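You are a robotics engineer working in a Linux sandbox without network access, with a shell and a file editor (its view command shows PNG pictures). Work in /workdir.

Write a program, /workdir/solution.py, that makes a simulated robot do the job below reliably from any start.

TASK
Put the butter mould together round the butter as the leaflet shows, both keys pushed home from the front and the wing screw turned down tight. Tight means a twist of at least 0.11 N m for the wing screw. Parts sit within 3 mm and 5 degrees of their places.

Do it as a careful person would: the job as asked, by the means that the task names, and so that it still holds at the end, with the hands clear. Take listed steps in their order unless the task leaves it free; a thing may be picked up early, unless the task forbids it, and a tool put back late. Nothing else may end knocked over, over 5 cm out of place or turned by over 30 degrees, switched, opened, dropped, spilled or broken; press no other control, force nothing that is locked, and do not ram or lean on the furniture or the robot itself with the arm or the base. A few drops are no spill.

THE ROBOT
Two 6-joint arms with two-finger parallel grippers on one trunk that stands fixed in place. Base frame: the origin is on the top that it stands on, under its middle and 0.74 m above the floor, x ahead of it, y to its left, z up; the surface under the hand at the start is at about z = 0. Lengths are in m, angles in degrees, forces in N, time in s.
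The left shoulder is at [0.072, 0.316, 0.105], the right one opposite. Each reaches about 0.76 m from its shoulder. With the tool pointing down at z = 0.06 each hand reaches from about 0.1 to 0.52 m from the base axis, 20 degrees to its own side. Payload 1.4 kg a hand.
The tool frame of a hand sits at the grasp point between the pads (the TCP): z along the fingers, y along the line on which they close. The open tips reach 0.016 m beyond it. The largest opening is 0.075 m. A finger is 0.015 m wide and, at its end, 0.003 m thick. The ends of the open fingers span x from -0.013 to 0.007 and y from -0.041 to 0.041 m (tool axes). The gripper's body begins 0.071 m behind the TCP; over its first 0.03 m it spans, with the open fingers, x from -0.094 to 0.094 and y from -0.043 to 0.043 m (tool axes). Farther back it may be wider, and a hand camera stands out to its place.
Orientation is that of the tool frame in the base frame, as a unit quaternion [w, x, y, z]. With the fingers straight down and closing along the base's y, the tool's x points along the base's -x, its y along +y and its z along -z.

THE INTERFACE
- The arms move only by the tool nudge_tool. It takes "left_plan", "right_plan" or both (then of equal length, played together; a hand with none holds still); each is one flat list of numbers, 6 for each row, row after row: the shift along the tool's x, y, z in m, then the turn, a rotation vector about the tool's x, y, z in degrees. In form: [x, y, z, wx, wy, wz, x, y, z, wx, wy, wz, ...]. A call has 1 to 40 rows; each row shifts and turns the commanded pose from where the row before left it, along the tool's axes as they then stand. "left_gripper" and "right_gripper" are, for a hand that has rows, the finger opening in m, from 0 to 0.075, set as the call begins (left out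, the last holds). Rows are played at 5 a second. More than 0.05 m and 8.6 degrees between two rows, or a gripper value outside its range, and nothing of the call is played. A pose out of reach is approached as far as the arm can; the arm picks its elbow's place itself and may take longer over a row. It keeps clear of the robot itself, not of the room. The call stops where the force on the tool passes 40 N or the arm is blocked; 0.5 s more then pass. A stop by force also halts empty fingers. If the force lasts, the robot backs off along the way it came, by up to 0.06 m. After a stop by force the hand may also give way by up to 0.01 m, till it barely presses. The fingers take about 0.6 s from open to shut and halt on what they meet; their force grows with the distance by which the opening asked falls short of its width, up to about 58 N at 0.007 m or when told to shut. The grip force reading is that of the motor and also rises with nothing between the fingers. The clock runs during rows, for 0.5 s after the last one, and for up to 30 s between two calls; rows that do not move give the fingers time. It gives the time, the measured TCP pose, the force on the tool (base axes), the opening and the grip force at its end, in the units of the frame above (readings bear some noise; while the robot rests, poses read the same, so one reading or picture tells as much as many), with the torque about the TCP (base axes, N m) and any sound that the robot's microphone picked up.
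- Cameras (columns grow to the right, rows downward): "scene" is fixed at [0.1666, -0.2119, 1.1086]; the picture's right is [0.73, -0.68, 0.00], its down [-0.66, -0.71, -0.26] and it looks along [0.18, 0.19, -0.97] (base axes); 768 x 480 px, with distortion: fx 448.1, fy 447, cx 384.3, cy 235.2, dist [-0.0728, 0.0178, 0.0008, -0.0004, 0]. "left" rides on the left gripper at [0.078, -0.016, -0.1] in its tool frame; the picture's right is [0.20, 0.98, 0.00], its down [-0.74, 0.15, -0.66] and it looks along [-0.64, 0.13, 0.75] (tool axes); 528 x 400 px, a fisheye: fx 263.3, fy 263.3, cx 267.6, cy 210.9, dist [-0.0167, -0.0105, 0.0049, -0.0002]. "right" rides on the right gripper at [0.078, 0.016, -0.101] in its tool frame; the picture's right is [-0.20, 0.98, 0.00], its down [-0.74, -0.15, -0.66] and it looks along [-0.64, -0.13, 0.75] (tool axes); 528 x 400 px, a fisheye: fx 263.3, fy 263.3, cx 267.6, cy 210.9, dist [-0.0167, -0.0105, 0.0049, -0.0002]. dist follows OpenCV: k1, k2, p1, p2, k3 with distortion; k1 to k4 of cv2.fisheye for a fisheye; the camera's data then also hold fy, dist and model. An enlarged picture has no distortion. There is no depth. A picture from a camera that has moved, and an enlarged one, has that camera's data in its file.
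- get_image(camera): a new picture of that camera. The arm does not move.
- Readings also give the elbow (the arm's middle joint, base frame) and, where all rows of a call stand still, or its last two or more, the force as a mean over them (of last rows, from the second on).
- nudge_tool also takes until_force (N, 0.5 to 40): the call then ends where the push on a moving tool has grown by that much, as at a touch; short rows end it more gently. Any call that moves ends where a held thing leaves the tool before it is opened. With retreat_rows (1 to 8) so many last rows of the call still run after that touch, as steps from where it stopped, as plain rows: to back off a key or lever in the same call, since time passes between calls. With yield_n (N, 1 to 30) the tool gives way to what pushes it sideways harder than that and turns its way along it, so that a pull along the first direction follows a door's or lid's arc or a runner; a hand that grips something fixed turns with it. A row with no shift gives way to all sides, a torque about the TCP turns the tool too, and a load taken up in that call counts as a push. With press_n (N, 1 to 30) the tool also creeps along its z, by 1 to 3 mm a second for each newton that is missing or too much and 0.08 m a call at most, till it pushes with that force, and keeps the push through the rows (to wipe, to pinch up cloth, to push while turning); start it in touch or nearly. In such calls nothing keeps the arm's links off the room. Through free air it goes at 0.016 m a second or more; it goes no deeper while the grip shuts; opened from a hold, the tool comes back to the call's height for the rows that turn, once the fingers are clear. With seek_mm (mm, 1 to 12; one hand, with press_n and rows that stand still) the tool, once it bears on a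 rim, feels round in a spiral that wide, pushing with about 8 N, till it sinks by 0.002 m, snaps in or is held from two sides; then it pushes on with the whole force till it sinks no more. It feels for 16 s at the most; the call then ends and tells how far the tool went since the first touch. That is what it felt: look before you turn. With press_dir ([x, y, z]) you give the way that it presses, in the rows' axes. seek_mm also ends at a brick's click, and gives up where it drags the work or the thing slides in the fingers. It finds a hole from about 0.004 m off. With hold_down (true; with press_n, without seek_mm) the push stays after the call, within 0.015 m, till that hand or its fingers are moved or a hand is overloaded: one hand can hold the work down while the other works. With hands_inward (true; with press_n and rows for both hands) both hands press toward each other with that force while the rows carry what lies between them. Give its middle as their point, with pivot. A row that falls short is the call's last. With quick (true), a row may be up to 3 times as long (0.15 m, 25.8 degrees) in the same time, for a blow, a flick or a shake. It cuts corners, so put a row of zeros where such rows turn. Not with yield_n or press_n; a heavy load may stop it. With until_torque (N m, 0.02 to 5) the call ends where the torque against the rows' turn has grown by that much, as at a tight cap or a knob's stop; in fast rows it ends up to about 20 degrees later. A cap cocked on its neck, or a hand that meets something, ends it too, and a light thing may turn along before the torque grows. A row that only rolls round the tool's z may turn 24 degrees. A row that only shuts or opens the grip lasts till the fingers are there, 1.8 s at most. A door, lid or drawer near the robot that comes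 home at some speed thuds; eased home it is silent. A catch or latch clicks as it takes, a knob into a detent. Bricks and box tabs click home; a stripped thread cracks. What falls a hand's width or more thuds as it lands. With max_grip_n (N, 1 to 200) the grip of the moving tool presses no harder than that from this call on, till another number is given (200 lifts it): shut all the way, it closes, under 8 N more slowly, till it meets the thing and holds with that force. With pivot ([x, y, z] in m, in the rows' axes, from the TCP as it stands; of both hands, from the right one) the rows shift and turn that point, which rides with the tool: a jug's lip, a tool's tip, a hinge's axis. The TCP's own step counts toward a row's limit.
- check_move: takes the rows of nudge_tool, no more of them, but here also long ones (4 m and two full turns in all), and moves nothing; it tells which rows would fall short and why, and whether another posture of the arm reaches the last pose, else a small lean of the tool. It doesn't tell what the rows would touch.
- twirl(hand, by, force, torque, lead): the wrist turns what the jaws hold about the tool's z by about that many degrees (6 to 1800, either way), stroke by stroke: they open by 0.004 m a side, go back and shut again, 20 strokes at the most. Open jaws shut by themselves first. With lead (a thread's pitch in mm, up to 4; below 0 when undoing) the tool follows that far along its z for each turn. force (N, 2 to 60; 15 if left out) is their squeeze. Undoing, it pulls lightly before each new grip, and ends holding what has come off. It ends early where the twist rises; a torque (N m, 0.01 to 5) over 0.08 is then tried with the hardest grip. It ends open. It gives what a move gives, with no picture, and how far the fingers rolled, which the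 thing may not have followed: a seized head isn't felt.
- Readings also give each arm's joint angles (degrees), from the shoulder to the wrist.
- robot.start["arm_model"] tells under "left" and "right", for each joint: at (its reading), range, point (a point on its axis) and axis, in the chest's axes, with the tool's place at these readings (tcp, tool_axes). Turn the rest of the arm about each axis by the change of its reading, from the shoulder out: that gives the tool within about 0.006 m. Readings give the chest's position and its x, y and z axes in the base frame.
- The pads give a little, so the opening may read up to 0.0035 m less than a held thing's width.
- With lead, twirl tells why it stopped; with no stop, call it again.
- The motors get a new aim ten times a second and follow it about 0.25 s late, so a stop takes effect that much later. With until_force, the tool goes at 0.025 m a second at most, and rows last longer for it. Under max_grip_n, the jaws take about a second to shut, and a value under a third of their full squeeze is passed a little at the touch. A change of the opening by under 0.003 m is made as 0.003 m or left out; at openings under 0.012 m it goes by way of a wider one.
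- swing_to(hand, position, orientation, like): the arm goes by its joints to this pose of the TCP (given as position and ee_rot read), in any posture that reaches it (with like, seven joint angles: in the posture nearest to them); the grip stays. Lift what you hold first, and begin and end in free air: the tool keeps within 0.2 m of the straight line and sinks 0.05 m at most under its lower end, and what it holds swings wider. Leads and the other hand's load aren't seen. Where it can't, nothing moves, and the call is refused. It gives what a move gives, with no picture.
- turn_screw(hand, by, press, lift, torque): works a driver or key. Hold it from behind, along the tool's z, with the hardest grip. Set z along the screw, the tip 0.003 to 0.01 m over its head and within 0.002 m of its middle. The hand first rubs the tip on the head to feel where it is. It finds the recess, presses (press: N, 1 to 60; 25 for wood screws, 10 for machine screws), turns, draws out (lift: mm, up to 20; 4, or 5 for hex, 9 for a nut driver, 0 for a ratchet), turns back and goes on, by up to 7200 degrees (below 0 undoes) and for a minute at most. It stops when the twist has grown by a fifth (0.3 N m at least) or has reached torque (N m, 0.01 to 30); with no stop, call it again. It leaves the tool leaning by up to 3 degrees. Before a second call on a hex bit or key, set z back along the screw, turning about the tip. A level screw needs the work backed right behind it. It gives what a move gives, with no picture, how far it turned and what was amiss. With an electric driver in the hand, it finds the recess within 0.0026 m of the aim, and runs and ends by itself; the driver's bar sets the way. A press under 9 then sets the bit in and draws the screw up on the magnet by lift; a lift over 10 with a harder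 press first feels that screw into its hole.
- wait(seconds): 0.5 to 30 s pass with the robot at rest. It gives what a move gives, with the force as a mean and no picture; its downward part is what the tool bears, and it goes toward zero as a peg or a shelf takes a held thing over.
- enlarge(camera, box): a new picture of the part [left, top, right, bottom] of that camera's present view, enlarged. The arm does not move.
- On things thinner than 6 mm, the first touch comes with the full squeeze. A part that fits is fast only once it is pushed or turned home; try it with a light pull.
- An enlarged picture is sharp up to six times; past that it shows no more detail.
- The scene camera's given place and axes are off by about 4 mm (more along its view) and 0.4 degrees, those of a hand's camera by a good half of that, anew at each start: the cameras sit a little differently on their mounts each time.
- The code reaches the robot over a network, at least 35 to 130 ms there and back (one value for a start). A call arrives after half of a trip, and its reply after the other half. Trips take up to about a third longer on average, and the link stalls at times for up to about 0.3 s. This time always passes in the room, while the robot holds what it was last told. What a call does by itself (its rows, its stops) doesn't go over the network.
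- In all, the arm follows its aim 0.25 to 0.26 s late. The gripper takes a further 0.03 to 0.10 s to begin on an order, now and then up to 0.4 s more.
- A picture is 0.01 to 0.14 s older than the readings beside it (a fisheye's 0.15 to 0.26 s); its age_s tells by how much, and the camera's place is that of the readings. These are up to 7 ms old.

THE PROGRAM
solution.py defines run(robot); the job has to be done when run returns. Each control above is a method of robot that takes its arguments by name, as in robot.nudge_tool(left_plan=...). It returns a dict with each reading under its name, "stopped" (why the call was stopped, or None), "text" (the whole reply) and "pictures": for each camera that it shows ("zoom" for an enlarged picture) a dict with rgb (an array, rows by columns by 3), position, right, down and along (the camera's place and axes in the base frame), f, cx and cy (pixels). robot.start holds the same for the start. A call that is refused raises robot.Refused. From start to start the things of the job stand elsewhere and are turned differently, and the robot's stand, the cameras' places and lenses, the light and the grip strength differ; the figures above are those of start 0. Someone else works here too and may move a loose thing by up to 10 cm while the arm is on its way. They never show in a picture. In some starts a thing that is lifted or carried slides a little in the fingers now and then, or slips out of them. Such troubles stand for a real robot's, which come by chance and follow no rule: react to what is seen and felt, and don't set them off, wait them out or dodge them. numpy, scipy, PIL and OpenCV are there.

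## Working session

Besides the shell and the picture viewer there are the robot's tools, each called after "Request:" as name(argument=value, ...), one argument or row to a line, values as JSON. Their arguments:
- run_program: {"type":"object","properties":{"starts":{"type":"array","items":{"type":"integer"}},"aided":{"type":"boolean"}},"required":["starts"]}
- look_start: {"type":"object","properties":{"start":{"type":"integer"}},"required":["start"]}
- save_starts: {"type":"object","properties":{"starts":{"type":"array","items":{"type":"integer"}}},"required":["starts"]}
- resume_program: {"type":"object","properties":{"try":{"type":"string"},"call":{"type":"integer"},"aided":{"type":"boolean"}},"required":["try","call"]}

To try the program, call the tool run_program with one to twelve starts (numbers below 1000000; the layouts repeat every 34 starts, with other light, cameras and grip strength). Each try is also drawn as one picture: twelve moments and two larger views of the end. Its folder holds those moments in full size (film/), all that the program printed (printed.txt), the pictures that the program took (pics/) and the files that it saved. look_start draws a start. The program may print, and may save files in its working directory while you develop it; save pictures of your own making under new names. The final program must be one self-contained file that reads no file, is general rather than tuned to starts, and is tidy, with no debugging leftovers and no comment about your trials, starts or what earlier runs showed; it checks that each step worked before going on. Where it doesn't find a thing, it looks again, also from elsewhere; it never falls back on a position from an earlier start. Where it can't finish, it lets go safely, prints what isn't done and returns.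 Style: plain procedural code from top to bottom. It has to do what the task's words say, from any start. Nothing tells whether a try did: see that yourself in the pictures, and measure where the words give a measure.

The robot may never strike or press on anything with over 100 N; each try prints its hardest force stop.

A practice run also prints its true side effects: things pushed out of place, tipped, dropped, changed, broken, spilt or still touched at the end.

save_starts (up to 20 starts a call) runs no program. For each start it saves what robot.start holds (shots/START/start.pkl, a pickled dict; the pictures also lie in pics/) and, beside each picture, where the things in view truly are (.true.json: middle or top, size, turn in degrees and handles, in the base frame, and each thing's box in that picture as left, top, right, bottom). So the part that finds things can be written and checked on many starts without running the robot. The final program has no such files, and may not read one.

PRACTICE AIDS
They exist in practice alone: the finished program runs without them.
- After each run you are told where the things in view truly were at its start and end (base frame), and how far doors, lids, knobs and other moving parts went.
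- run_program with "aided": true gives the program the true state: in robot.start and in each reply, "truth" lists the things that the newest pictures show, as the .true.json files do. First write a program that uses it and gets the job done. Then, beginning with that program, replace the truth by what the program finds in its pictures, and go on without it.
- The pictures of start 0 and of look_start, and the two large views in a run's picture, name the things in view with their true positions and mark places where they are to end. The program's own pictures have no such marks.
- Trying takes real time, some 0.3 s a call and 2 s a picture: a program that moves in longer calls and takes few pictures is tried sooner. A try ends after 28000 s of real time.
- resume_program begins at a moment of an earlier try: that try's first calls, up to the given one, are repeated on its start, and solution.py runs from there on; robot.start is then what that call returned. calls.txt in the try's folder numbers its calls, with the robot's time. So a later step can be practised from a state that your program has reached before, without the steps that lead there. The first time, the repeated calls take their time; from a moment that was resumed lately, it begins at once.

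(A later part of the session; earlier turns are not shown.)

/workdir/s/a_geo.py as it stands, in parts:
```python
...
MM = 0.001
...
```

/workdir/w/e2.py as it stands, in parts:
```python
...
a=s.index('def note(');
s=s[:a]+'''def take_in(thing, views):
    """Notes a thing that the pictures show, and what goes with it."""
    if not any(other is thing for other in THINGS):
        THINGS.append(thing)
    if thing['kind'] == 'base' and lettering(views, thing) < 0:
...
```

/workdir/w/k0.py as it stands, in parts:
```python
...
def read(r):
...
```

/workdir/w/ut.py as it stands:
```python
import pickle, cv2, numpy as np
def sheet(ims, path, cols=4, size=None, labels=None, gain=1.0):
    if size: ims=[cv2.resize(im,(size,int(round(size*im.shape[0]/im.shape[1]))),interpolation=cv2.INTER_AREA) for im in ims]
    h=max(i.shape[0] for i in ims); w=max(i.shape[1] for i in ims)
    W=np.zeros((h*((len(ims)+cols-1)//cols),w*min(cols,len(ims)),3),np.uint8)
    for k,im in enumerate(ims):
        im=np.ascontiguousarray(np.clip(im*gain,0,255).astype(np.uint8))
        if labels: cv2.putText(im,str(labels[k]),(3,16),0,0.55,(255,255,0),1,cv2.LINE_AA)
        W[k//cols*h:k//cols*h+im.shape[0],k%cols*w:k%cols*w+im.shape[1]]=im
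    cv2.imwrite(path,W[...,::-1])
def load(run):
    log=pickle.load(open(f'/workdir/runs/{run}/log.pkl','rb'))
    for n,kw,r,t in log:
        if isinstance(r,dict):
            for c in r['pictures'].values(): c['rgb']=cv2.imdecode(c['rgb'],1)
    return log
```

Request:
run_program(
  starts=[1,2,7,8,10,13,17,21,18,22,9,11],
)

```text
start 1: the program ran to its end; ended at 1397 s after 1211 calls; force stops 0; side effects: none; picture: runs/031_start1/film.png
truly, at the start (base frame, m): mould base middle [0.418, 0.166, 0.078], turned -81.0 degrees; pattern block middle [0.217, -0.008, 0.006], turned 123.0 degrees; block of butter middle [0.484, -0.076, 0.021], turned -95.0 degrees; pressing block middle [0.401, -0.253, 0.017], turned 21.0 degrees; long side middle [0.395, 0.463, 0.037], turned -93.0 degrees; end board middle [0.316, 0.467, 0.033], turned -93.0 degrees; wooden key middle [0.275, -0.137, 0.009], turned -126.0 degrees; long side middle [0.435, 0.46, 0.037], turned -93.0 degrees; end board middle [0.355, 0.465, 0.033], turned -93.0 degrees; wooden key middle [0.276, -0.322, 0.009], turned 69.0 degrees; bridge bar middle [0.578, 0.242, 0.008], turned 77.0 degrees; wing screw middle [0.477, 0.458, 0.032], turned -93.0 degrees; drying block middle [0.397, 0.463, 0.01], turned -93.0 degrees; butter slab middle [0.484, -0.076, 0.003], turned -95.0 degrees; leaflet middle [0.67, -0.143, 0.133], turned -90.0 degrees
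truly, at the end (base frame, m): mould base middle [0.289, 0.214, 0.078], turned 19.0 degrees; block of butter middle [0.289, 0.214, 0.06], turned 19.0 degrees; pressing block middle [0.29, 0.213, 0.093], turned 19.0 degrees; long side middle [0.279, 0.244, 0.056], turned -161.0 degrees; end board middle [0.341, 0.231, 0.06], turned 109.0 degrees; wooden key middle [0.384, 0.244, 0.142], turned 18.0 degrees; end board middle [0.237, 0.196, 0.06], turned 109.0 degrees; wooden key middle [0.195, 0.18, 0.142], turned 18.0 degrees; bridge bar middle [0.289, 0.214, 0.125], turned 19.0 degrees; wing screw middle [0.289, 0.214, 0.138], turned -101.0 degrees; drying block middle [0.397, 0.462, 0.01], turned -93.0 degrees
calls 1212 real s 2083 cpu 75

start 2: the program ran to its end; ended at 1239 s after 1128 calls; force stops 0; side effects: none; picture: runs/031_start2/film.png
truly, at the start (base frame, m): mould base middle [0.439, 0.104, 0.078], turned -88.0 degrees; pattern block middle [0.189, -0.073, 0.006], turned -22.0 degrees; block of butter middle [0.434, -0.198, 0.021], turned -115.0 degrees; pressing block middle [0.596, 0.067, 0.017], turned 26.0 degrees; long side middle [0.418, 0.413, 0.037], turned -70.0 degrees; end board middle [0.343, 0.385, 0.033], turned -70.0 degrees; wooden key middle [0.287, -0.247, 0.009], turned -102.0 degrees; long side middle [0.455, 0.427, 0.037], turned -70.0 degrees; end board middle [0.38, 0.399, 0.033], turned -70.0 degrees; wooden key middle [0.358, -0.39, 0.009], turned 43.0 degrees; bridge bar middle [0.182, 0.174, 0.008], turned -80.0 degrees; wing screw middle [0.495, 0.441, 0.032], turned -70.0 degrees; drying block middle [0.419, 0.413, 0.01], turned -70.0 degrees; butter slab middle [0.446, -0.156, 0.003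], turned -103.0 degrees; leaflet middle [0.661, -0.263, 0.133], turned -82.0 degrees
truly, at the end (base frame, m): mould base middle [0.267, 0.123, 0.078], turned -36.0 degrees; pressing block middle [0.267, 0.121, 0.093], turned -36.0 degrees; end board middle [0.311, 0.089, 0.06], turned 54.0 degrees; wooden key middle [0.347, 0.062, 0.142], turned -36.0 degrees; long side middle [0.248, 0.097, 0.056], turned 144.0 degrees; end board middle [0.222, 0.155, 0.06], turned 54.0 degrees; wooden key middle [0.186, 0.18, 0.142], turned -37.0 degrees; bridge bar middle [0.267, 0.122, 0.125], turned -36.0 degrees; wing screw middle [0.267, 0.122, 0.138], turned -126.0 degrees; drying block middle [0.419, 0.413, 0.01], turned -70.0 degrees; butter slab middle [0.446, -0.156, 0.003], turned -103.0 degrees
calls 1129 real s 2015 cpu 69

start 7: the program ran to its end; ended at 350 s after 263 calls; force stops 0; side effects: mould butter broken; picture: runs/031_start7/film.png
truly, at the start (base frame, m): mould base middle [0.388, 0.151, 0.078], turned 90.0 degrees; pattern block middle [0.389, -0.073, 0.006], turned -134.0 degrees; block of butter middle [0.482, -0.06, 0.021], turned -97.0 degrees; pressing block middle [0.452, -0.23, 0.017], turned 105.0 degrees; long side middle [0.45, 0.434, 0.037], turned -92.0 degrees; end board middle [0.37, 0.437, 0.033], turned -92.0 degrees; wooden key middle [0.281, -0.076, 0.009], turned -84.0 degrees; long side middle [0.49, 0.432, 0.037], turned -92.0 degrees; end board middle [0.41, 0.435, 0.033], turned -92.0 degrees; wooden key middle [0.392, -0.367, 0.009], turned 130.0 degrees; bridge bar middle [0.176, 0.122, 0.008], turned -109.0 degrees; wing screw middle [0.532, 0.431, 0.032], turned -92.0 degrees; drying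 block middle [0.451, 0.434, 0.01], turned -92.0 degrees; butter slab middle [0.482, -0.06, 0.003], turned -97.0 degrees; leaflet middle [0.681, -0.088, 0.133], turned -97.0 degrees
truly, at the end (base frame, m): mould base middle [0.195, -0.01, 0.078], turned 105.0 degrees; pattern block middle [0.195, -0.011, 0.038], turned -75.0 degrees; block of butter middle [0.477, -0.06, 0.021], turned -96.0 degrees; pressing block middle [0.452, -0.23, 0.017], turned 105.0 degrees; long side middle [0.45, 0.434, 0.037], turned -92.0 degrees; end board middle [0.37, 0.437, 0.033], turned -92.0 degrees; wooden key middle [0.289, -0.213, 0.009], turned -28.0 degrees; long side middle [0.49, 0.432, 0.037], turned -92.0 degrees; end board middle [0.41, 0.435, 0.033], turned -92.0 degrees; wooden key middle [0.392, -0.367, 0.009], turned 130.0 degrees; bridge bar middle [0.184, 0.487, 0.008], turned 123.0 degrees; wing screw middle [0.532, 0.431, 0.032], turned -92.0 degrees; drying block middle [0.451, 0.434, 0.01], turned -92.0 degrees
Stopped because the butter is not where it was. Not done: butter, back side, front side, first end board, second end board, pressing block, bridge bar, first key, second key, wing screw, tightening the wing screw.
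calls 264 real s 453 cpu 43

start 8: the program ran to its end; ended at 923 s after 804 calls; force stops 0; side effects: none; picture: runs/031_start8/film.png
truly, at the start (base frame, m): mould base middle [0.42, 0.253, 0.078], turned -99.0 degrees; pattern block middle [0.524, -0.011, 0.006], turned -115.0 degrees; block of butter middle [0.393, -0.004, 0.021], turned -68.0 degrees; pressing block middle [0.623, 0.211, 0.017], turned 6.0 degrees; long side middle [0.391, 0.543, 0.037], turned -120.0 degrees; end board middle [0.322, 0.583, 0.033], turned -120.0 degrees; wooden key middle [0.367, -0.18, 0.009], turned 161.0 degrees; long side middle [0.426, 0.523, 0.037], turned -120.0 degrees; end board middle [0.357, 0.563, 0.033], turned -120.0 degrees; wooden key middle [0.362, -0.25, 0.009], turned -172.0 degrees; bridge bar middle [0.256, 0.266, 0.008], turned -81.0 degrees; wing screw middle [0.463, 0.502, 0.032], turned -120.0 degrees; drying block middle [0.393, 0.542, 0.01], turned -120.0 degrees; butter slab middle [0.393, -0.004, 0.003], turned -68.0 degrees; leaflet middle [0.717, -0.087, 0.133], turned -91.0 degrees
truly, at the end (base frame, m): mould base middle [0.293, 0.243, 0.078], turned -63.0 degrees; long side middle [0.321, 0.257, 0.056], turned 117.0 degrees; long side middle [0.264, 0.228, 0.056], turned 116.0 degrees; end board middle [0.268, 0.292, 0.06], turned -153.0 degrees; wooden key middle [0.364, -0.221, 0.009], turned -179.0 degrees; bridge bar middle [0.293, 0.242, 0.125], turned -63.0 degrees; wing screw middle [0.463, 0.502, 0.032], turned -120.0 degrees; drying block middle [0.393, 0.542, 0.01], turned -120.0 degrees
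Stopped because a pose is beyond the left arm. Not done: second key, wing screw, tightening the wing screw.
calls 805 real s 1333 cpu 69

start 10: the program ran to its end; ended at 853 s after 712 calls; force stops 0; side effects: none; picture: runs/031_start10/film.png
truly, at the start (base frame, m): mould base middle [0.239, 0.051, 0.078], turned 71.0 degrees; pattern block middle [0.268, -0.186, 0.006], turned 158.0 degrees; block of butter middle [0.423, -0.122, 0.021], turned -86.0 degrees; pressing block middle [0.41, -0.328, 0.017], turned 92.0 degrees; long side middle [0.371, 0.363, 0.037], turned -109.0 degrees; end board middle [0.296, 0.39, 0.033], turned -109.0 degrees; wooden key middle [0.144, -0.233, 0.009], turned 9.0 degrees; long side middle [0.409, 0.35, 0.037], turned -109.0 degrees; end board middle [0.333, 0.377, 0.033], turned -109.0 degrees; wooden key middle [0.209, -0.361, 0.009], turned 150.0 degrees; bridge bar middle [0.522, 0.051, 0.008], turned 95.0 degrees; wing screw middle [0.393, 0.168, 0.013], turned -19.0 degrees; drying block middle [0.372, 0.363, 0.01], turned -109.0 degrees; butter slab middle [0.423, -0.122, 0.003], turned -86.0 degrees; leaflet middle [0.703, -0.256, 0.133], turned -93.0 degrees
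truly, at the end (base frame, m): mould base middle [0.246, 0.083, 0.078], turned 135.0 degrees; end board middle [0.205, 0.122, 0.06], turned 45.0 degrees; wooden key middle [0.144, -0.233, 0.009], turned 9.0 degrees; long side middle [0.268, 0.106, 0.056], turned 135.0 degrees; end board middle [0.284, 0.044, 0.06], turned -135.0 degrees; bridge bar middle [0.246, 0.082, 0.125], turned 135.0 degrees; wing screw middle [0.393, 0.168, 0.013], turned -19.0 degrees; drying block middle [0.372, 0.363, 0.01], turned -109.0 degrees; butter slab middle [0.423, -0.122, 0.003], turned -86.0 degrees
Stopped because the left arm stopped: left hand out of reach, approached as far as the arm can. Not done: second key, wing screw, tightening the wing screw.
calls 713 real s 1173 cpu 50

start 13: the program ran to its end; ended at 1117 s after 991 calls; force stops 0; side effects: none; picture: runs/031_start13/film.png
truly, at the start (base frame, m): mould base middle [0.477, 0.284, 0.078], turned -16.0 degrees; pattern block middle [0.395, -0.247, 0.006], turned 14.0 degrees; block of butter middle [0.403, -0.039, 0.021], turned -87.0 degrees; pressing block middle [0.518, -0.003, 0.017], turned 58.0 degrees; long side middle [0.317, 0.517, 0.037], turned -82.0 degrees; end board middle [0.238, 0.505, 0.033], turned -82.0 degrees; wooden key middle [0.283, -0.016, 0.009], turned 145.0 degrees; long side middle [0.357, 0.522, 0.037], turned -82.0 degrees; end board middle [0.278, 0.511, 0.033], turned -82.0 degrees; wooden key middle [0.387, -0.15, 0.009], turned -175.0 degrees; bridge bar middle [0.189, 0.187, 0.008], turned 90.0 degrees; wing screw middle [0.398, 0.528, 0.032], turned -82.0 degrees; drying block middle [0.319, 0.517, 0.01], turned -82.0 degrees; butter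 slab middle [0.387, -0.017, 0.003], turned -69.0 degrees; leaflet middle [0.708, -0.056, 0.133], turned -93.0 degrees
truly, at the end (base frame, m): mould base middle [0.341, 0.226, 0.078], turned -85.0 degrees; pressing block middle [0.342, 0.225, 0.093], turned 95.0 degrees; end board middle [0.346, 0.171, 0.06], turned -175.0 degrees; wooden key middle [0.332, 0.325, 0.142], turned -85.0 degrees; long side middle [0.309, 0.223, 0.056], turned 95.0 degrees; end board middle [0.337, 0.28, 0.06], turned -175.0 degrees; wooden key middle [0.348, 0.126, 0.142], turned -86.0 degrees; bridge bar middle [0.341, 0.226, 0.125], turned 94.0 degrees; wing screw middle [0.341, 0.226, 0.138], turned -85.0 degrees; drying block middle [0.318, 0.517, 0.01], turned -82.0 degrees
calls 992 real s 1778 cpu 60

start 17: the program ran to its end; ended at 513 s after 427 calls; force stops 0; side effects: none; picture: runs/031_start17/film.png
truly, at the start (base frame, m): mould base middle [0.393, 0.189, 0.078], turned 87.0 degrees; pattern block middle [0.194, 0.049, 0.006], turned -66.0 degrees; block of butter middle [0.397, -0.047, 0.021], turned 44.0 degrees; pressing block middle [0.495, -0.008, 0.017], turned 84.0 degrees; long side middle [0.368, 0.475, 0.037], turned -85.0 degrees; end board middle [0.288, 0.468, 0.033], turned -85.0 degrees; wooden key middle [0.222, -0.07, 0.009], turned -63.0 degrees; long side middle [0.407, 0.478, 0.037], turned -85.0 degrees; end board middle [0.328, 0.471, 0.033], turned -85.0 degrees; wooden key middle [0.286, -0.232, 0.009], turned -121.0 degrees; bridge bar middle [0.171, 0.244, 0.008], turned 92.0 degrees; wing screw middle [0.476, 0.551, 0.027], turned 175.0 degrees; drying block middle [0.369, 0.475, 0.01], turned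 -85.0 degrees; butter slab middle [0.38, -0.037, 0.003], turned -91.0 degrees; leaflet middle [0.656, -0.001, 0.133], turned -95.0 degrees
truly, at the end (base frame, m): mould base middle [0.361, 0.21, 0.078], turned 99.0 degrees; pressing block middle [0.361, 0.209, 0.093], turned 99.0 degrees; long side middle [0.33, 0.205, 0.056], turned 99.0 degrees; end board middle [0.353, 0.264, 0.06], turned -171.0 degrees; wooden key middle [0.222, -0.07, 0.009], turned -63.0 degrees; long side middle [0.393, 0.215, 0.056], turned 99.0 degrees; end board middle [0.37, 0.155, 0.06], turned -171.0 degrees; wooden key middle [0.286, -0.232, 0.009], turned -121.0 degrees; bridge bar middle [0.171, 0.244, 0.008], turned 92.0 degrees; wing screw middle [0.476, 0.551, 0.027], turned 175.0 degrees; drying block middle [0.369, 0.475, 0.01], turned -85.0 degrees; butter slab middle [0.38, -0.037, 0.003], turned -91.0 degrees
Stopped because no hand can reach the bar. Not done: bridge bar, first key, second key, wing screw, tightening the wing screw.
calls 428 real s 721 cpu 41

start 21: the program ran to its end; ended at 1054 s after 741 calls; force stops 0; side effects: none; picture: runs/031_start21/film.png
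truly, at the start (base frame, m): mould base middle [0.425, 0.203, 0.078], turned 179.0 degrees; pattern block middle [0.19, 0.315, 0.006], turned -120.0 degrees; block of butter middle [0.405, 0.015, 0.021], turned -90.0 degrees; pressing block middle [0.532, 0.065, 0.017], turned -144.0 degrees; long side middle [0.352, 0.549, 0.037], turned -107.0 degrees; end board middle [0.275, 0.573, 0.033], turned -107.0 degrees; long side middle [0.39, 0.537, 0.037], turned -107.0 degrees; end board middle [0.314, 0.561, 0.033], turned -107.0 degrees; wooden key middle [0.336, -0.151, 0.009], turned 103.0 degrees; bridge bar middle [0.561, 0.374, 0.008], turned 178.0 degrees; wing screw middle [0.43, 0.524, 0.032], turned -107.0 degrees; drying block middle [0.353, 0.548, 0.01], turned -107.0 degrees; butter slab middle [0.405, 0.015, 0.003], turned -90.0 degrees; leaflet middle [0.716, -0.063, 0.133], turned -89.0 degrees
truly, at the end (base frame, m): mould base middle [0.295, 0.204, 0.078], turned 34.0 degrees; pressing block middle [0.297, 0.203, 0.093], turned -146.0 degrees; end board middle [0.341, 0.234, 0.06], turned 124.0 degrees; wooden key middle [0.306, 0.046, 0.009], turned 80.0 degrees; long side middle [0.313, 0.177, 0.056], turned -146.0 degrees; end board middle [0.249, 0.173, 0.06], turned 124.0 degrees; wooden key middle [0.336, -0.151, 0.009], turned 103.0 degrees; bridge bar middle [0.294, 0.204, 0.125], turned -146.0 degrees; wing screw middle [0.43, 0.524, 0.032], turned -107.0 degrees; drying block middle [0.353, 0.548, 0.01], turned -107.0 degrees
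Stopped because the bar cannot be found. Not done: bridge bar, first key, second key, wing screw, tightening the wing screw.
calls 742 real s 1206 cpu 64

start 18: the program ran to its end; ended at 1216 s after 991 calls; force stops 0; side effects: mould screw is still touched; picture: runs/031_start18/film.png
truly, at the start (base frame, m): mould base middle [0.497, 0.334, 0.078], turned -2.0 degrees; pattern block middle [0.214, 0.036, 0.006], turned 109.0 degrees; block of butter middle [0.377, 0.047, 0.021], turned -80.0 degrees; pressing block middle [0.405, -0.109, 0.017], turned -173.0 degrees; long side middle [0.292, 0.525, 0.037], turned -87.0 degrees; end board middle [0.212, 0.521, 0.033], turned -87.0 degrees; wooden key middle [0.255, -0.058, 0.009], turned -96.0 degrees; long side middle [0.332, 0.526, 0.037], turned -87.0 degrees; end board middle [0.252, 0.523, 0.033], turned -87.0 degrees; wooden key middle [0.289, -0.211, 0.009], turned 54.0 degrees; bridge bar middle [0.204, 0.261, 0.008], turned 118.0 degrees; wing screw middle [0.405, 0.195, 0.013], turned 47.0 degrees; butter slab middle [0.377, 0.047, 0.003], turned -80.0 degrees; leaflet middle [0.585, -0.083, 0.133], turned -94.0 degrees; drying block middle [0.293, 0.525, 0.01], turned -87.0 degrees
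truly, at the end (base frame, m): mould base middle [0.196, 0.375, 0.14], turned -71.0 degrees; pressing block middle [0.193, 0.372, 0.154], turned 109.0 degrees; end board middle [0.215, 0.323, 0.119], turned 19.0 degrees; wooden key middle [0.222, 0.276, 0.199], turned -69.0 degrees; long side middle [0.167, 0.365, 0.115], turned 109.0 degrees; end board middle [0.178, 0.428, 0.124], turned 19.0 degrees; wooden key middle [0.157, 0.465, 0.208], turned -72.0 degrees; bridge bar middle [0.194, 0.373, 0.187], turned -71.0 degrees; wing screw middle [0.192, 0.371, 0.212], turned -63.0 degrees; drying block middle [0.293, 0.525, 0.01], turned -87.0 degrees; butter slab middle [0.377, 0.047, 0.003], turned -80.0 degrees
Stopped because the base cannot be found. Not done: wing screw, tightening the wing screw.
While withdrawing: there is no free spot for the screw
calls 992 real s 2114 cpu 80

start 22: the program ran to its end; ended at 332 s after 220 calls; force stops 1, the hardest at 44 N; side effects: mould pattern is still touched; picture: runs/031_start22/film.png
truly, at the start (base frame, m): mould base middle [0.517, 0.242, 0.078], turned 1.0 degrees; pattern block middle [0.187, 0.233, 0.006], turned -52.0 degrees; block of butter middle [0.396, -0.098, 0.021], turned -87.0 degrees; pressing block middle [0.539, 0.063, 0.017], turned 92.0 degrees; long side middle [0.311, 0.429, 0.037], turned -89.0 degrees; end board middle [0.231, 0.428, 0.033], turned -89.0 degrees; wooden key middle [0.262, -0.031, 0.009], turned 132.0 degrees; long side middle [0.351, 0.43, 0.037], turned -89.0 degrees; end board middle [0.271, 0.429, 0.033], turned -89.0 degrees; wooden key middle [0.22, -0.166, 0.009], turned 83.0 degrees; bridge bar middle [0.245, 0.09, 0.008],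 turned -166.0 degrees; wing screw middle [0.442, 0.103, 0.013], turned 110.0 degrees; drying block middle [0.312, 0.429, 0.01], turned -89.0 degrees; butter slab middle [0.396, -0.098, 0.003], turned -87.0 degrees; leaflet middle [0.708, -0.159, 0.133], turned -90.0 degrees
truly, at the end (base frame, m): mould base middle [0.326, 0.158, 0.078], turned 40.0 degrees; pattern block middle [0.259, 0.377, 0.261], turned 25.0 degrees; block of butter middle [0.396, -0.098, 0.021], turned -87.0 degrees; pressing block middle [0.539, 0.063, 0.017], turned 92.0 degrees; long side middle [0.311, 0.429, 0.037], turned -89.0 degrees; end board middle [0.231, 0.428, 0.033], turned -89.0 degrees; wooden key middle [0.262, -0.031, 0.009], turned 132.0 degrees; long side middle [0.351, 0.43, 0.037], turned -89.0 degrees; end board middle [0.271, 0.429, 0.033], turned -89.0 degrees; wooden key middle [0.22, -0.166, 0.009], turned 83.0 degrees; bridge bar middle [0.324, -0.279, 0.008], turned 179.0 degrees; wing screw middle [0.442, 0.103, 0.013], turned 110.0 degrees; drying block middle [0.312, 0.429, 0.01], turned -89.0 degrees; butter slab middle [0.396, -0.098, 0.003], turned -87.0 degrees
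Stopped because there is no free spot for the pattern. Not done: pattern block, butter, back side, front side, first end board, second end board, pressing block, bridge bar, first key, second key, wing screw, tightening the wing screw.
While withdrawing: there is no free spot for the pattern
calls 221 real s 469 cpu 53

start 9: the program ran to its end; ended at 1129 s after 1005 calls; force stops 0; side effects: none; picture: runs/031_start9/film.png
truly, at the start (base frame, m): mould base middle [0.443, 0.208, 0.078], turned -87.0 degrees; pattern block middle [0.203, -0.14, 0.006], turned 110.0 degrees; block of butter middle [0.428, -0.056, 0.021], turned 175.0 degrees; pressing block middle [0.411, -0.209, 0.017], turned 86.0 degrees; long side middle [0.383, 0.472, 0.037], turned -99.0 degrees; end board middle [0.304, 0.484, 0.033], turned -99.0 degrees; wooden key middle [0.287, -0.1, 0.009], turned -165.0 degrees; long side middle [0.423, 0.466, 0.037], turned -99.0 degrees; end board middle [0.344, 0.478, 0.033], turned -99.0 degrees; wooden key middle [0.323, -0.181, 0.009], turned -116.0 degrees; bridge bar middle [0.286, 0.143, 0.008], turned -77.0 degrees; wing screw middle [0.464, 0.459, 0.032], turned -99.0 degrees; drying block middle [0.385, 0.471, 0.01], turned -99.0 degrees; butter slab middle [0.408, -0.027, 0.003], turned -99.0 degrees; leaflet middle [0.647, 0.006, 0.133], turned -94.0 degrees
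truly, at the end (base frame, m): mould base middle [0.345, 0.213, 0.078], turned -84.0 degrees; pressing block middle [0.345, 0.213, 0.093], turned -85.0 degrees; end board middle [0.35, 0.158, 0.06], turned -175.0 degrees; wooden key middle [0.353, 0.114, 0.142], turned -85.0 degrees; long side middle [0.313, 0.21, 0.056], turned 95.0 degrees; end board middle [0.339, 0.268, 0.06], turned -175.0 degrees; wooden key middle [0.335, 0.313, 0.142], turned -84.0 degrees; bridge bar middle [0.345, 0.214, 0.125], turned 95.0 degrees; wing screw middle [0.345, 0.214, 0.138], turned -84.0 degrees; drying block middle [0.384, 0.471, 0.01], turned -99.0 degrees
calls 1006 real s 1755 cpu 60

start 11: the program ran to its end; ended at 856 s after 549 calls; force stops 0; side effects: none; picture: runs/031_start11/film.png
truly, at the start (base frame, m): mould base middle [0.37, 0.297, 0.078], turned -94.0 degrees; pattern block middle [0.177, -0.155, 0.006], turned 23.0 degrees; block of butter middle [0.434, 0.01, 0.021], turned -22.0 degrees; pressing block middle [0.52, 0.31, 0.017], turned 167.0 degrees; long side middle [0.311, 0.549, 0.037], turned -90.0 degrees; end board middle [0.231, 0.549, 0.033], turned -90.0 degrees; wooden key middle [0.302, 0.051, 0.009], turned -71.0 degrees; long side middle [0.351, 0.549, 0.037], turned -90.0 degrees; end board middle [0.271, 0.549, 0.033], turned -90.0 degrees; wooden key middle [0.173, -0.019, 0.009], turned 122.0 degrees; bridge bar middle [0.195, 0.271, 0.008], turned 75.0 degrees; wing screw middle [0.393, 0.549, 0.032], turned -90.0 degrees; drying block middle [0.313, 0.549, 0.01], turned -90.0 degrees; butter slab middle [0.416, 0.034, 0.003], turned -101.0 degrees; leaflet middle [0.629, 0.008, 0.133], turned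 -98.0 degrees
truly, at the end (base frame, m): mould base middle [0.354, 0.279, 0.078], turned -84.0 degrees; block of butter middle [0.355, 0.279, 0.06], turned -84.0 degrees; pressing block middle [0.52, 0.31, 0.017], turned 167.0 degrees; long side middle [0.386, 0.282, 0.056], turned -85.0 degrees; end board middle [0.359, 0.224, 0.06], turned -174.0 degrees; wooden key middle [0.302, 0.051, 0.009], turned -71.0 degrees; long side middle [0.322, 0.276, 0.056], turned 95.0 degrees; end board middle [0.271, 0.541, 0.04], turned -89.0 degrees; wooden key middle [0.173, -0.019, 0.009], turned 122.0 degrees; bridge bar middle [0.195, 0.271, 0.008], turned 75.0 degrees; wing screw middle [0.393, 0.549, 0.032], turned -90.0 degrees; drying block middle [0.312, 0.549, 0.01], turned -90.0 degrees
Stopped because the end cannot be found. Not done: second end board, pressing block, bridge bar, first key, second key, wing screw, tightening the wing screw.
calls 550 real s 954 cpu 50
```

```bash
cd /workdir
for s in 7 8 10; do echo == $s; grep -n "TROUBLE\|STOPPED\|SOUND\|REFUSED" runs/031_start$s/trace.txt | cut -c1-190 | head -12; done; ./tr 031_start7 42
```

```text
== 7
56: 190 STOPPED stopped in row 4 (right hand): the held thing left the tool; the commanded pose is now the measured one
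57: 191 TROUBLE play the right arm stopped: stopped in row 4 (right hand): the held thing left the tool; the commanded pose is now the measured one
64: 203 TROUBLE insert the butter is not where it was
71: 215 TROUBLE insert the butter is not where it was
78: 227 TROUBLE insert the butter is not where it was
85: 239 TROUBLE insert the butter is not where it was
92: 251 TROUBLE insert the butter is not where it was
== 8
17:  72 TROUBLE drag the base is not where it was
61: 194 STOPPED stopped in row 1 (left hand): the held thing left the tool; the commanded pose is now the measured one
62: 195 TROUBLE play the left arm stopped: stopped in row 1 (left hand): the held thing left the tool; the commanded pose is now the measured one
187: 549 TROUBLE insert the bridge bar does not go in
206: 606 TROUBLE insert the bridge bar does not go in
229: 681 TROUBLE insert the base is not where it was
269: 792 TROUBLE insert a pose is beyond the left arm
273: 793 TROUBLE insert a pose is beyond the left arm
277: 793 TROUBLE insert a pose is beyond the left arm
281: 793 TROUBLE insert a pose is beyond the left arm
285: 793 TROUBLE insert a pose is beyond the left arm
289: 793 TROUBLE insert a pose is beyond the left arm
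== 10
37: 124 STOPPED stopped in row 1 (right hand): the held thing left the tool; the commanded pose is now the measured one
38: 125 TROUBLE play the right arm stopped: stopped in row 1 (right hand): the held thing left the tool; the commanded pose is now the measured one
167: 494 TROUBLE insert the base is not where it was
220: 672 REFUSED swing_to it found no way there; nothing moved
221: 672 TROUBLE play the left arm stopped: left hand out of reach, approached as far as the arm can
223: 675 REFUSED swing_to it found no way there; nothing moved
224: 675 TROUBLE play the left arm stopped: left hand out of reach, approached as far as the arm can
228: 680 TROUBLE play the left arm stopped: left hand out of reach, approached as far as the arm can
237: 700 TROUBLE play the left arm stopped: left hand out of reach, approached as far as the arm can
239: 702 STOPPED stopped in row 4 (left hand): the arm was blocked (arm near the other arm); the commanded pose is now the measured one
240: 703 TROUBLE play the left arm stopped: stopped in row 4 (left hand): the arm was blocked (arm near the other arm); the commanded pose is now the measured one
244: 708 TROUBLE play the left arm stopped: left hand out of reach, approached as far as the arm can
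 187 r butter m0.84/281 shift [0.1 -0.7 0.]
 189 gap 48.4
 190 STOPPED stopped in row 4 (right hand): the held thing left the tool; the commanded pose is now the measured one
 191 TROUBLE play the right arm stopped: stopped in row 4 (right hand): the held thing left the tool; the commanded pose is now the measured one
 191 STEP recover
 192 STEP butter+
 192 insert butter
 196 r base m0.77/546 shift [2.3 0.7 -7.] | load m0.12/194 off [-20.1 2.5 125.1] [2.1 1.8 -0.3]
 200 r base m0.78/567 shift [0.7 2. -5.7] | load m0.12/155 off [6.2 2.1 12.9] [0.1 -4.9 -0.1]
 203 r base m0.75/707 shift [-0.2 -1.1 0.7] | load m0.16/160 off [-3. -0.9 2.7] [-0.2 3.8 0.4]
 203 TROUBLE insert the butter is not where it was
 203 STEP recover+
 204 STEP butter++
 204 insert butter
 208 r base m0.80/521 shift [1.2 1.2 -6.6] | load m0.12/199 off [-19.7 6. 124.8] [4.7 8.4 0.3]
 212 r base m0.79/658 shift [0.1 1.8 -5.7] | load m0.09/202 off [0.6 1.3 17.2] [-0.2 -1.1 0.]
 215 r base m0.79/770 shift [-0.1 -1.4 0.2] | load m0.22/217 off [6.3 -0.1 7.5] [0.1 -1.6 -0.2]
 215 TROUBLE insert the butter is not where it was
 215 STEP recover++
 216 STEP butter+++
 216 insert butter
 220 r base m0.79/567 shift [0.7 1.1 -6.3] | load m0.02/234 off [-12.6 11.1 125.4] [7.6 8. 0.3]
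 224 r base m0.78/712 shift [0.1 2.3 -6.1] | load m0.07/237 off [-2.2 2.1 18.4] [-0.1 0.7 -0.]
 227 r base m0.78/743 shift [0.3 -1.5 0.5] | load m0.13/244 off [0.9 0.5 23.8] [-0. -0.4 -0.1]
 227 TROUBLE insert the butter is not where it was
 227 STEP recover+++
 228 STEP butter++++
 228 insert butter
 232 r base m0.79/559 shift [0. 1.4 -6.2] | load m0.01/235 off [-12.9 11.5 124.8] [7.5 8.2 -0.1]
 236 r base m0.75/724 shift [0.2 2.2 -5.8] | load m0.07/235 off [-3. 1.7 17.9] [-0.2 0.8 0.1]
 239 r base m0.78/755 shift [0.4 -1.8 0.1] | load m0.09/244 off [-0.1 -0.7 23.2] [-0. -0.5 0.1]
 239 TROUBLE insert the butter is not where it was
 239 STEP recover++++
 240 STEP butter+++++
 240 insert butter
 244 r base m0.78/556 shift [1. 1.5 -6.4] | load m0.01/236 off [-14.5 12.3 126.3] [7.5 8.4 0.2]
 248 r base m0.78/745 shift [-0.7 1.6 -5.7] | load m0.12/227 off [-2. 0.6 19.1] [-0.2 0.8 -0.2]
 251 r base m0.79/740 shift [0.3 -1.4 0.3] | load m0.12/237 off [-0.5 0.5 22.8] [-0. -0.3 0.2]
 251 TROUBLE insert the butter is not where it was
 251 STEP recover+++++
 252 set_down (200.6,-17.9,43.9,132.7)
 256 r base m0.83/771 shift [-1.8 -3.1 -5.4] | load m0.05/235 off [-2.1 3.5 28.2] [0.6 0.1 -150.]
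```

```bash
cd /workdir && cat > w/calls.py <<'E'
exec(open('/workdir/w/env.py').read())
log=load(sys.argv[1])
for k in range(int(sys.argv[2]),int(sys.argv[3])+1):
    n,kw,r,t=log[k]
    if n in('get_image','enlarge') or isinstance(r,str): print(k,n,r if isinstance(r,str) else ''); continue
    h=kw.get('hand') or ('left' if 'left_plan' in kw else 'right')
    print(k,n[:5],h[0],len(kw.get(h+'_plan',[]))//6,'g',kw.get(h+'_gripper'),kw.get('max_grip_n'),'t',r['t'],'p',np.round(np.array(r[h+'_position'])/MM),'gap',r[h+'_finger_gap'],'gf',r[h+'_gripper_force'],'F',r[h+'_wrist_force'],*[f'{a}={str(b)[:90]}' for a,b in r.items() if a not in('t','text','pictures','stopped') and not a.startswith(('left_','right_','chest')) ],(r['stopped'] or '')[:70])
E
python3 w/calls.py 031_start7 186 193; grep -n "pick" runs/031_start7/trace.txt; for s in 8 10; do grep -B7 -A9 "left the tool" runs/031_start$s/trace.txt | grep -v TROUBLE | cut -c1-130| sed 's/look //; s/  */ /g'; done; for s in 1 2 13 9 11 17 21 18; do grep -A4 "pick .* butter" runs/031_start$s/trace.txt | grep "gap\|pick"; done | cut -c1-100
```

```text
186 get_image 
187 enlarge 
188 nudge r 4 g None None t 258.0 p [475. -72.  33.] gap 0.0722 gf 0.0 F [9.0, 6.3, 1.4] right joints allow a turn about the tool's z of=[170.0, -60.0] 
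189 nudge r 1 g 0.047 5 t 260.4 p [474. -72.  32.] gap 0.0484 gf 4.5 F [1.1, 1.4, 0.1] right joints allow a turn about the tool's z of=[170.0, -60.0] 
190 nudge r 4 g None None t 262.7 p [474. -71.  51.] gap 0.0468 gf 0.0 F [0.2, 0.1, -0.5] right joints allow a turn about the tool's z of=[10.0, -60.0] stopped in row 4 (right hand)=the held thing left the tool; the commanded pose is now the measured one stopped in row 4 (right hand): the held thing left the tool; the comma
191 swing r 0 g None None t 263.5 p [474. -71.  51.] gap 0.0468 gf 0.0 F [-6.0, -2.6, -1.8] 
192 nudge r 13 g None None t 267.0 p [478. -70. 208.] gap 0.0468 gf 0.1 F [8.7, 5.6, 6.8] right joints allow a turn about the tool's z of=[0.0, -60.0] 
193 swing r 0 g None None t 267.8 p [474. -72. 203.] gap 0.0468 gf 0.2 F [1.2, 0.1, -1.0] 
6:  38 pick left bar (182.8,113.7,0.0,-111.9) grip [ 0.  0. 18.] tilt 0 lean 0
13:  63 pick right key (279.0,-88.6,0.0,-88.2) grip [  0. -18.  19.] tilt 0 lean 0
34: 131 pick right pattern (387.6,-90.4,0.0,43.7) grip [-35.   0.  20.] tilt 15 lean 0
49: 171 pick right butter (481.2,-82.1,5.0,-99.8) grip [13.  0. 31.] tilt -3 lean 0
 179 l base m0.77/542 shift [ 0.6 1.2 -0.5] | load m0.92/1687 off [ 0.4 -0.5 -0. ] [-0.3 0.3 0. ]
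 184 l pattern m0.93/1705 shift [-0.4 0.3 -0.3] at (0.6,-0.5,31.7,0.1)
 184 STEP butter
 184 pick left butter (387.8,-7.3,5.0,-69.0) grip [-13. 0. 31.] tilt -3 lean 0
 188 l butter m0.86/262 shift [-1.7 4. -4.8]
 191 l butter m0.86/280 shift [-0.7 0.3 -0.1]
 193 gap 47.2
 194 STOPPED stopped in row 1 (left hand): the held thing left the tool; the commanded pose is now the measured one
 195 STEP recover+
 196 STEP butter+
 196 insert butter
 200 l base m0.83/532 shift [ 2.6 -2.9 -1.9] | load m0.74/220 off [ 4.4 2.7 124.4] [ 3.7 -2.8 0.4]
 204 l base m0.84/624 shift [ 0.3 -2.5 -1.5] | load m0.71/219 off [-0.2 0.2 19.6] [-0. 0.2 0.2]
 207 l base m0.77/620 shift [0.4 0.1 0.2] | load m0.69/221 off [ 0.5 -0.5 22.5] [-0.4 -0.2 -0.2]
 211 l base m0.83/618 shift [-0.8 0.6 -0.5] | load m0.69/222 off [-1.6 0.2 4.7] [0.1 0.5 0.2]
 214 l base m0.83/613 shift [ 0. 0.6 -0.3] | load m0.70/222 off [0.8 0.9 4.2] [0. 0.2 0. ]
 217 l base m0.83/610 shift [-0.2 0.4 -0.2] | load m0.69/219 off [-0.2 0.1 2.5] [-0.1 -0.1 0.1]
 108 r base m0.75/576 shift [ 0.4 -0.3 -0.1] | load m0.90/1685 off [ 0.1 -0. 0.9] [-0.3 -0.1 -0.2]
 113 r pattern m0.91/1705 shift [-0.1 -0.3 -0.3] at (0.3,0.1,31.5,-0.0)
 113 STEP butter
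 113 pick right butter (425.5,-116.9,5.0,95.4) grip [13. 0. 31.] tilt -3 lean 0
 118 r butter m0.84/261 shift [-2.7 0.2 0. ]
 121 r butter m0.82/287 shift [0.7 1. 0.3]
 123 gap 47.1
 124 STOPPED stopped in row 1 (right hand): the held thing left the tool; the commanded pose is now the measured one
 125 STEP recover
 126 STEP butter+
 126 insert butter
 131 r base m0.80/575 shift [-2.3 -0.4 -5.4] | load m0.68/225 off [ -3.7 4.8 119.4] [9.4 3.8 0.5]
 135 r base m0.79/635 shift [-4.5 -0.5 -5.6] | load m0.61/222 off [ 4.8 -3.3 10.9] [-1. -1.7 0.3]
 138 r base m0.77/625 shift [ 0.6 -1. 0.1] | load m0.62/224 off [-1.4 -0.1 26.4] [ 0. 0.4 -0.2]
 142 r base m0.78/573 shift [-0.7 -0.2 -0.2] | load m0.60/223 off [0.8 0.9 5.2] [ 0.4 0.2 -0.1]
 145 r base m0.79/615 shift [ 0.2 -0.3 0.2] | load m0.60/223 off [ 0.4 -0.1 4.3] [-0. 0.1 -0. ]
 146 feed [-0.7 -0.8 -1.3]
 155 pick right butter (483.3,-88.3,5.0,83.1) grip [ 0.  0. 23.] tilt -35 lean 0
 169   gap 47.9
 182 pick left butter (298.1,205.3,43.9,76.7) grip [13.  0. 31.] tilt -3 lean 0
 193   gap 47.9
 154 pick right butter (426.6,-202.2,5.0,-117.1) grip [13.  0. 31.] tilt 0 lean 0
 163   gap 47.3
 156 pick right butter (398.1,-44.2,5.0,91.9) grip [ 0.  0. 23.] tilt 0 lean 0
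 189 pick left butter (379.2,-23.5,5.0,65.3) grip [13.  0. 31.] tilt -3 lean 0
 203   gap 48.1
 163 pick left butter (429.3,-51.3,5.0,-3.5) grip [ 0.  0. 23.] tilt -25 lean 0
 194 pick left butter (408.2,3.1,5.0,-112.9) grip [13.  0. 31.] tilt -3 lean 0
 207   gap 47.9
  97 pick left butter (432.8,10.8,5.0,158.6) grip [ 0.  0. 23.] tilt -16 lean 0
 125 pick left butter (408.7,5.6,5.0,64.2) grip [13.  0. 31.] tilt -3 lean 0
 137   gap 47.2
 109 pick left butter (388.8,-38.0,5.0,-135.1) grip [13.  0. 31.] tilt -3 lean 0
 163 pick left butter (411.9,11.8,5.0,-90.6) grip [-13.   0.  31.] tilt -3 lean 0
 172   gap 47.9
 182 pick left butter (386.2,42.7,5.0,-80.5) grip [-13.   0.  31.] tilt -3 lean 0
```

View /workdir/runs/031_start7/film.png

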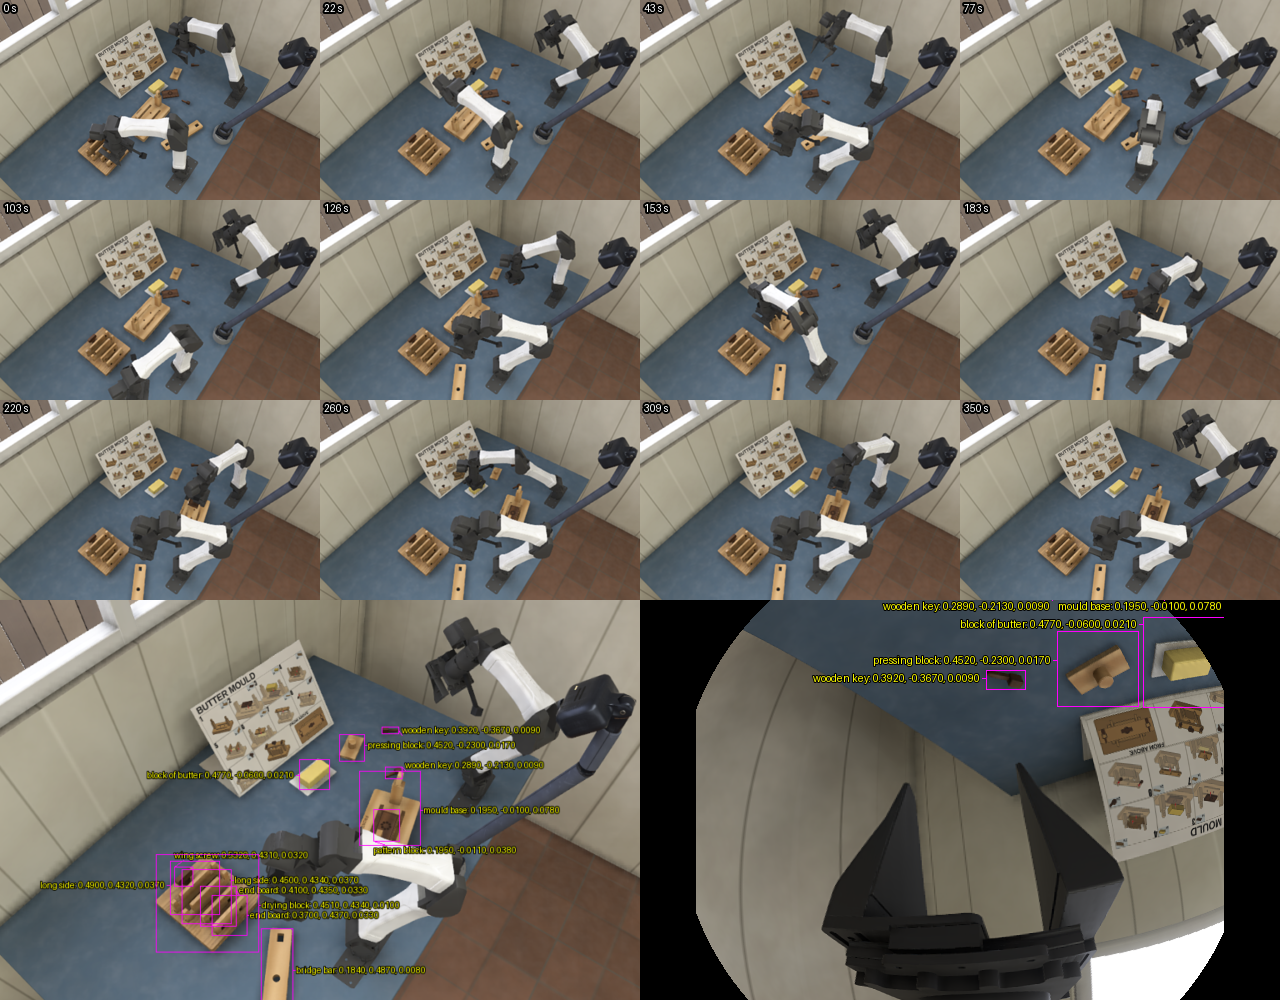

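```bash
cd /workdir && ls runs/031_start7 runs/031_start7/film; python3 w/calls.py 031_start8 191 196 | cut -c1-150;  python3 w/calls.py 031_start9 200 207 | cut -c1-150; python3 w/calls.py 031_start13 163 168 | cut -c1-150
```

```text
runs/031_start7:
calls.txt
film
film.png
log.pkl
marks.pkl
pics
printed.txt
solution.py
states.pkl
trace.txt

runs/031_start7/film:
00_0s.png
01_22s.png
02_43s.png
03_77s.png
04_103s.png
05_126s.png
06_153s.png
07_183s.png
08_220s.png
09_260s.png
10_309s.png
11_350s.png
191 enlarge 
192 nudge l 4 g None None t 256.1 p [388.   6.  35.] gap 0.0722 gf 0.0 F [2.9, -0.7, 1.3] left joints allow a turn about the tool's z of=[90.0, -140.0
193 nudge l 1 g 0.047 5 t 258.3 p [387.   5.  35.] gap 0.0472 gf 7.0 F [-0.1, -0.4, 1.9] left joints allow a turn about the tool's z of=[90.0, -140.0]
194 nudge l 4 g None None t 259.2 p [388.   6.  35.] gap 0.047 gf 6.9 F [3.7, -2.9, 1.8] left joints allow a turn about the tool's z of=[90.0, -140.0]
195 swing l 0 g None None t 260.0 p [388.   6.  35.] gap 0.0472 gf 6.3 F [1.0, -0.5, 0.3] 
196 nudge l 14 g None None t 263.4 p [389.   4. 195.] gap 0.0472 gf 6.7 F [-0.9, 2.4, -3.9] left joints allow a turn about the tool's z of=[90.0, -140
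200 nudge l 7 g None None t 267.5 p [407. -19.  66.] gap 0.0719 gf 0.0 F [0.1, 1.0, 2.0] left joints allow a turn about the tool's z of=[50.0, -10.0] 
201 get_image 
202 enlarge 
203 nudge l 7 g None None t 269.6 p [406. -19.  63.] gap 0.0719 gf 0.1 F [3.6, -1.7, 2.6] left joints allow a turn about the tool's z of=[50.0, -10.0]
204 get_image 
205 enlarge 
206 nudge l 4 g None None t 271.2 p [405. -19.  39.] gap 0.0719 gf 0.0 F [-0.2, -0.4, 0.8] left joints allow a turn about the tool's z of=[80.0, -10.0
207 nudge l 1 g 0.047 5 t 273.6 p [405. -18.  34.] gap 0.0479 gf 4.7 F [-0.6, 1.1, -0.5] left joints allow a turn about the tool's z of=[80.0, -10.0] 
163 nudge r 7 g None None t 224.1 p [395. -33.  60.] gap 0.0722 gf 0.1 F [-3.8, -3.4, -0.5] right joints allow a turn about the tool's z of=[170.0, -7
164 get_image 
165 enlarge 
166 nudge r 7 g None None t 226.2 p [396. -31.  59.] gap 0.0722 gf 0.1 F [0.6, 1.8, 2.2] right joints allow a turn about the tool's z of=[170.0, -70.0
167 get_image 
168 enlarge 
```

```bash
cd /workdir && cat > solution.py <<'E'
def run(robot):
    robot.wait(seconds=0.5)
    robot.get_image(camera='right')
    robot.enlarge(camera='right', box=[120, 100, 420, 400])
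E
```

```text
(no output)
```

Request:
resume_program(
  try="031_start7",
  call=189,
)

```text
start 7: the program ran to its end; ended at 262 s after 3 calls; force stops 0; side effects: mould butter is still touched; picture: runs/032_start7/film.png
truly, at the start (base frame, m): mould base middle [0.388, 0.151, 0.078], turned 90.0 degrees; pattern block middle [0.389, -0.073, 0.006], turned -134.0 degrees; block of butter middle [0.482, -0.06, 0.021], turned -97.0 degrees; pressing block middle [0.452, -0.23, 0.017], turned 105.0 degrees; long side middle [0.45, 0.434, 0.037], turned -92.0 degrees; end board middle [0.37, 0.437, 0.033], turned -92.0 degrees; wooden key middle [0.281, -0.076, 0.009], turned -84.0 degrees; long side middle [0.49, 0.432, 0.037], turned -92.0 degrees; end board middle [0.41, 0.435, 0.033], turned -92.0 degrees; wooden key middle [0.392, -0.367, 0.009], turned 130.0 degrees; bridge bar middle [0.176, 0.122, 0.008], turned -109.0 degrees; wing screw middle [0.532, 0.431, 0.032], turned -92.0 degrees; drying block middle [0.451, 0.434, 0.01], turned -92.0 degrees; butter slab middle [0.482, -0.06, 0.003], turned -97.0 degrees; leaflet middle [0.681, -0.088, 0.133], turned -97.0 degrees
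truly, at the end (base frame, m): mould base middle [0.195, -0.01, 0.078], turned 105.0 degrees; pattern block middle [0.195, -0.011, 0.038], turned -75.0 degrees; block of butter middle [0.478, -0.059, 0.021], turned -98.0 degrees; pressing block middle [0.452, -0.23, 0.017], turned 105.0 degrees; long side middle [0.45, 0.434, 0.037], turned -92.0 degrees; end board middle [0.37, 0.437, 0.033], turned -92.0 degrees; wooden key middle [0.289, -0.213, 0.009], turned -28.0 degrees; long side middle [0.49, 0.432, 0.037], turned -92.0 degrees; end board middle [0.41, 0.435, 0.033], turned -92.0 degrees; wooden key middle [0.392, -0.367, 0.009], turned 130.0 degrees; bridge bar middle [0.184, 0.487, 0.008], turned 123.0 degrees; wing screw middle [0.532, 0.431, 0.032], turned -92.0 degrees; butter slab middle [0.482, -0.06, 0.003], turned -97.0 degrees; leaflet middle [0.681, -0.088, 0.133], turned -97.0 degrees; drying block middle [0.451, 0.434, 0.01], turned -92.0 degrees
```

Request:
resume_program(
  try="031_start7",
  call=190,
)

```text
start 7: the program ran to its end; ended at 264 s after 3 calls; force stops 0; side effects: mould butter broken; picture: runs/033_start7/film.png
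truly, at the start (base frame, m): mould base middle [0.388, 0.151, 0.078], turned 90.0 degrees; pattern block middle [0.389, -0.073, 0.006], turned -134.0 degrees; block of butter middle [0.482, -0.06, 0.021], turned -97.0 degrees; pressing block middle [0.452, -0.23, 0.017], turned 105.0 degrees; long side middle [0.45, 0.434, 0.037], turned -92.0 degrees; end board middle [0.37, 0.437, 0.033], turned -92.0 degrees; wooden key middle [0.281, -0.076, 0.009], turned -84.0 degrees; long side middle [0.49, 0.432, 0.037], turned -92.0 degrees; end board middle [0.41, 0.435, 0.033], turned -92.0 degrees; wooden key middle [0.392, -0.367, 0.009], turned 130.0 degrees; bridge bar middle [0.176, 0.122, 0.008], turned -109.0 degrees; wing screw middle [0.532, 0.431, 0.032], turned -92.0 degrees; drying block middle [0.451, 0.434, 0.01], turned -92.0 degrees; butter slab middle [0.482, -0.06, 0.003], turned -97.0 degrees; leaflet middle [0.681, -0.088, 0.133], turned -97.0 degrees
truly, at the end (base frame, m): mould base middle [0.195, -0.01, 0.078], turned 105.0 degrees; pattern block middle [0.195, -0.011, 0.038], turned -75.0 degrees; block of butter middle [0.477, -0.06, 0.021], turned -96.0 degrees; pressing block middle [0.452, -0.23, 0.017], turned 105.0 degrees; long side middle [0.45, 0.434, 0.037], turned -92.0 degrees; end board middle [0.37, 0.437, 0.033], turned -92.0 degrees; wooden key middle [0.289, -0.213, 0.009], turned -28.0 degrees; long side middle [0.49, 0.432, 0.037], turned -92.0 degrees; end board middle [0.41, 0.435, 0.033], turned -92.0 degrees; bridge bar middle [0.184, 0.487, 0.008], turned 123.0 degrees; wing screw middle [0.532, 0.431, 0.032], turned -92.0 degrees; butter slab middle [0.482, -0.06, 0.003], turned -97.0 degrees; leaflet middle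 [0.681, -0.088, 0.133], turned -97.0 degrees; drying block middle [0.451, 0.434, 0.01], turned -92.0 degrees
```

```bash
cd /workdir && ls runs/032_start7/pics runs/033_start7/pics | tail -20; python3 - <<'E'
import cv2,glob,numpy as np
a=[cv2.imread(sorted(glob.glob(f'runs/{r}_start7/pics/*zoom*.png'))[-1]) for r in ('032','033')]
cv2.imwrite('w/a.png',np.hstack(a))
E
```

```text
runs/032_start7/pics:
219_right.json
219_right.png
220_zoom.json
220_zoom.png

runs/033_start7/pics:
220_right.json
220_right.png
221_zoom.json
221_zoom.png
```

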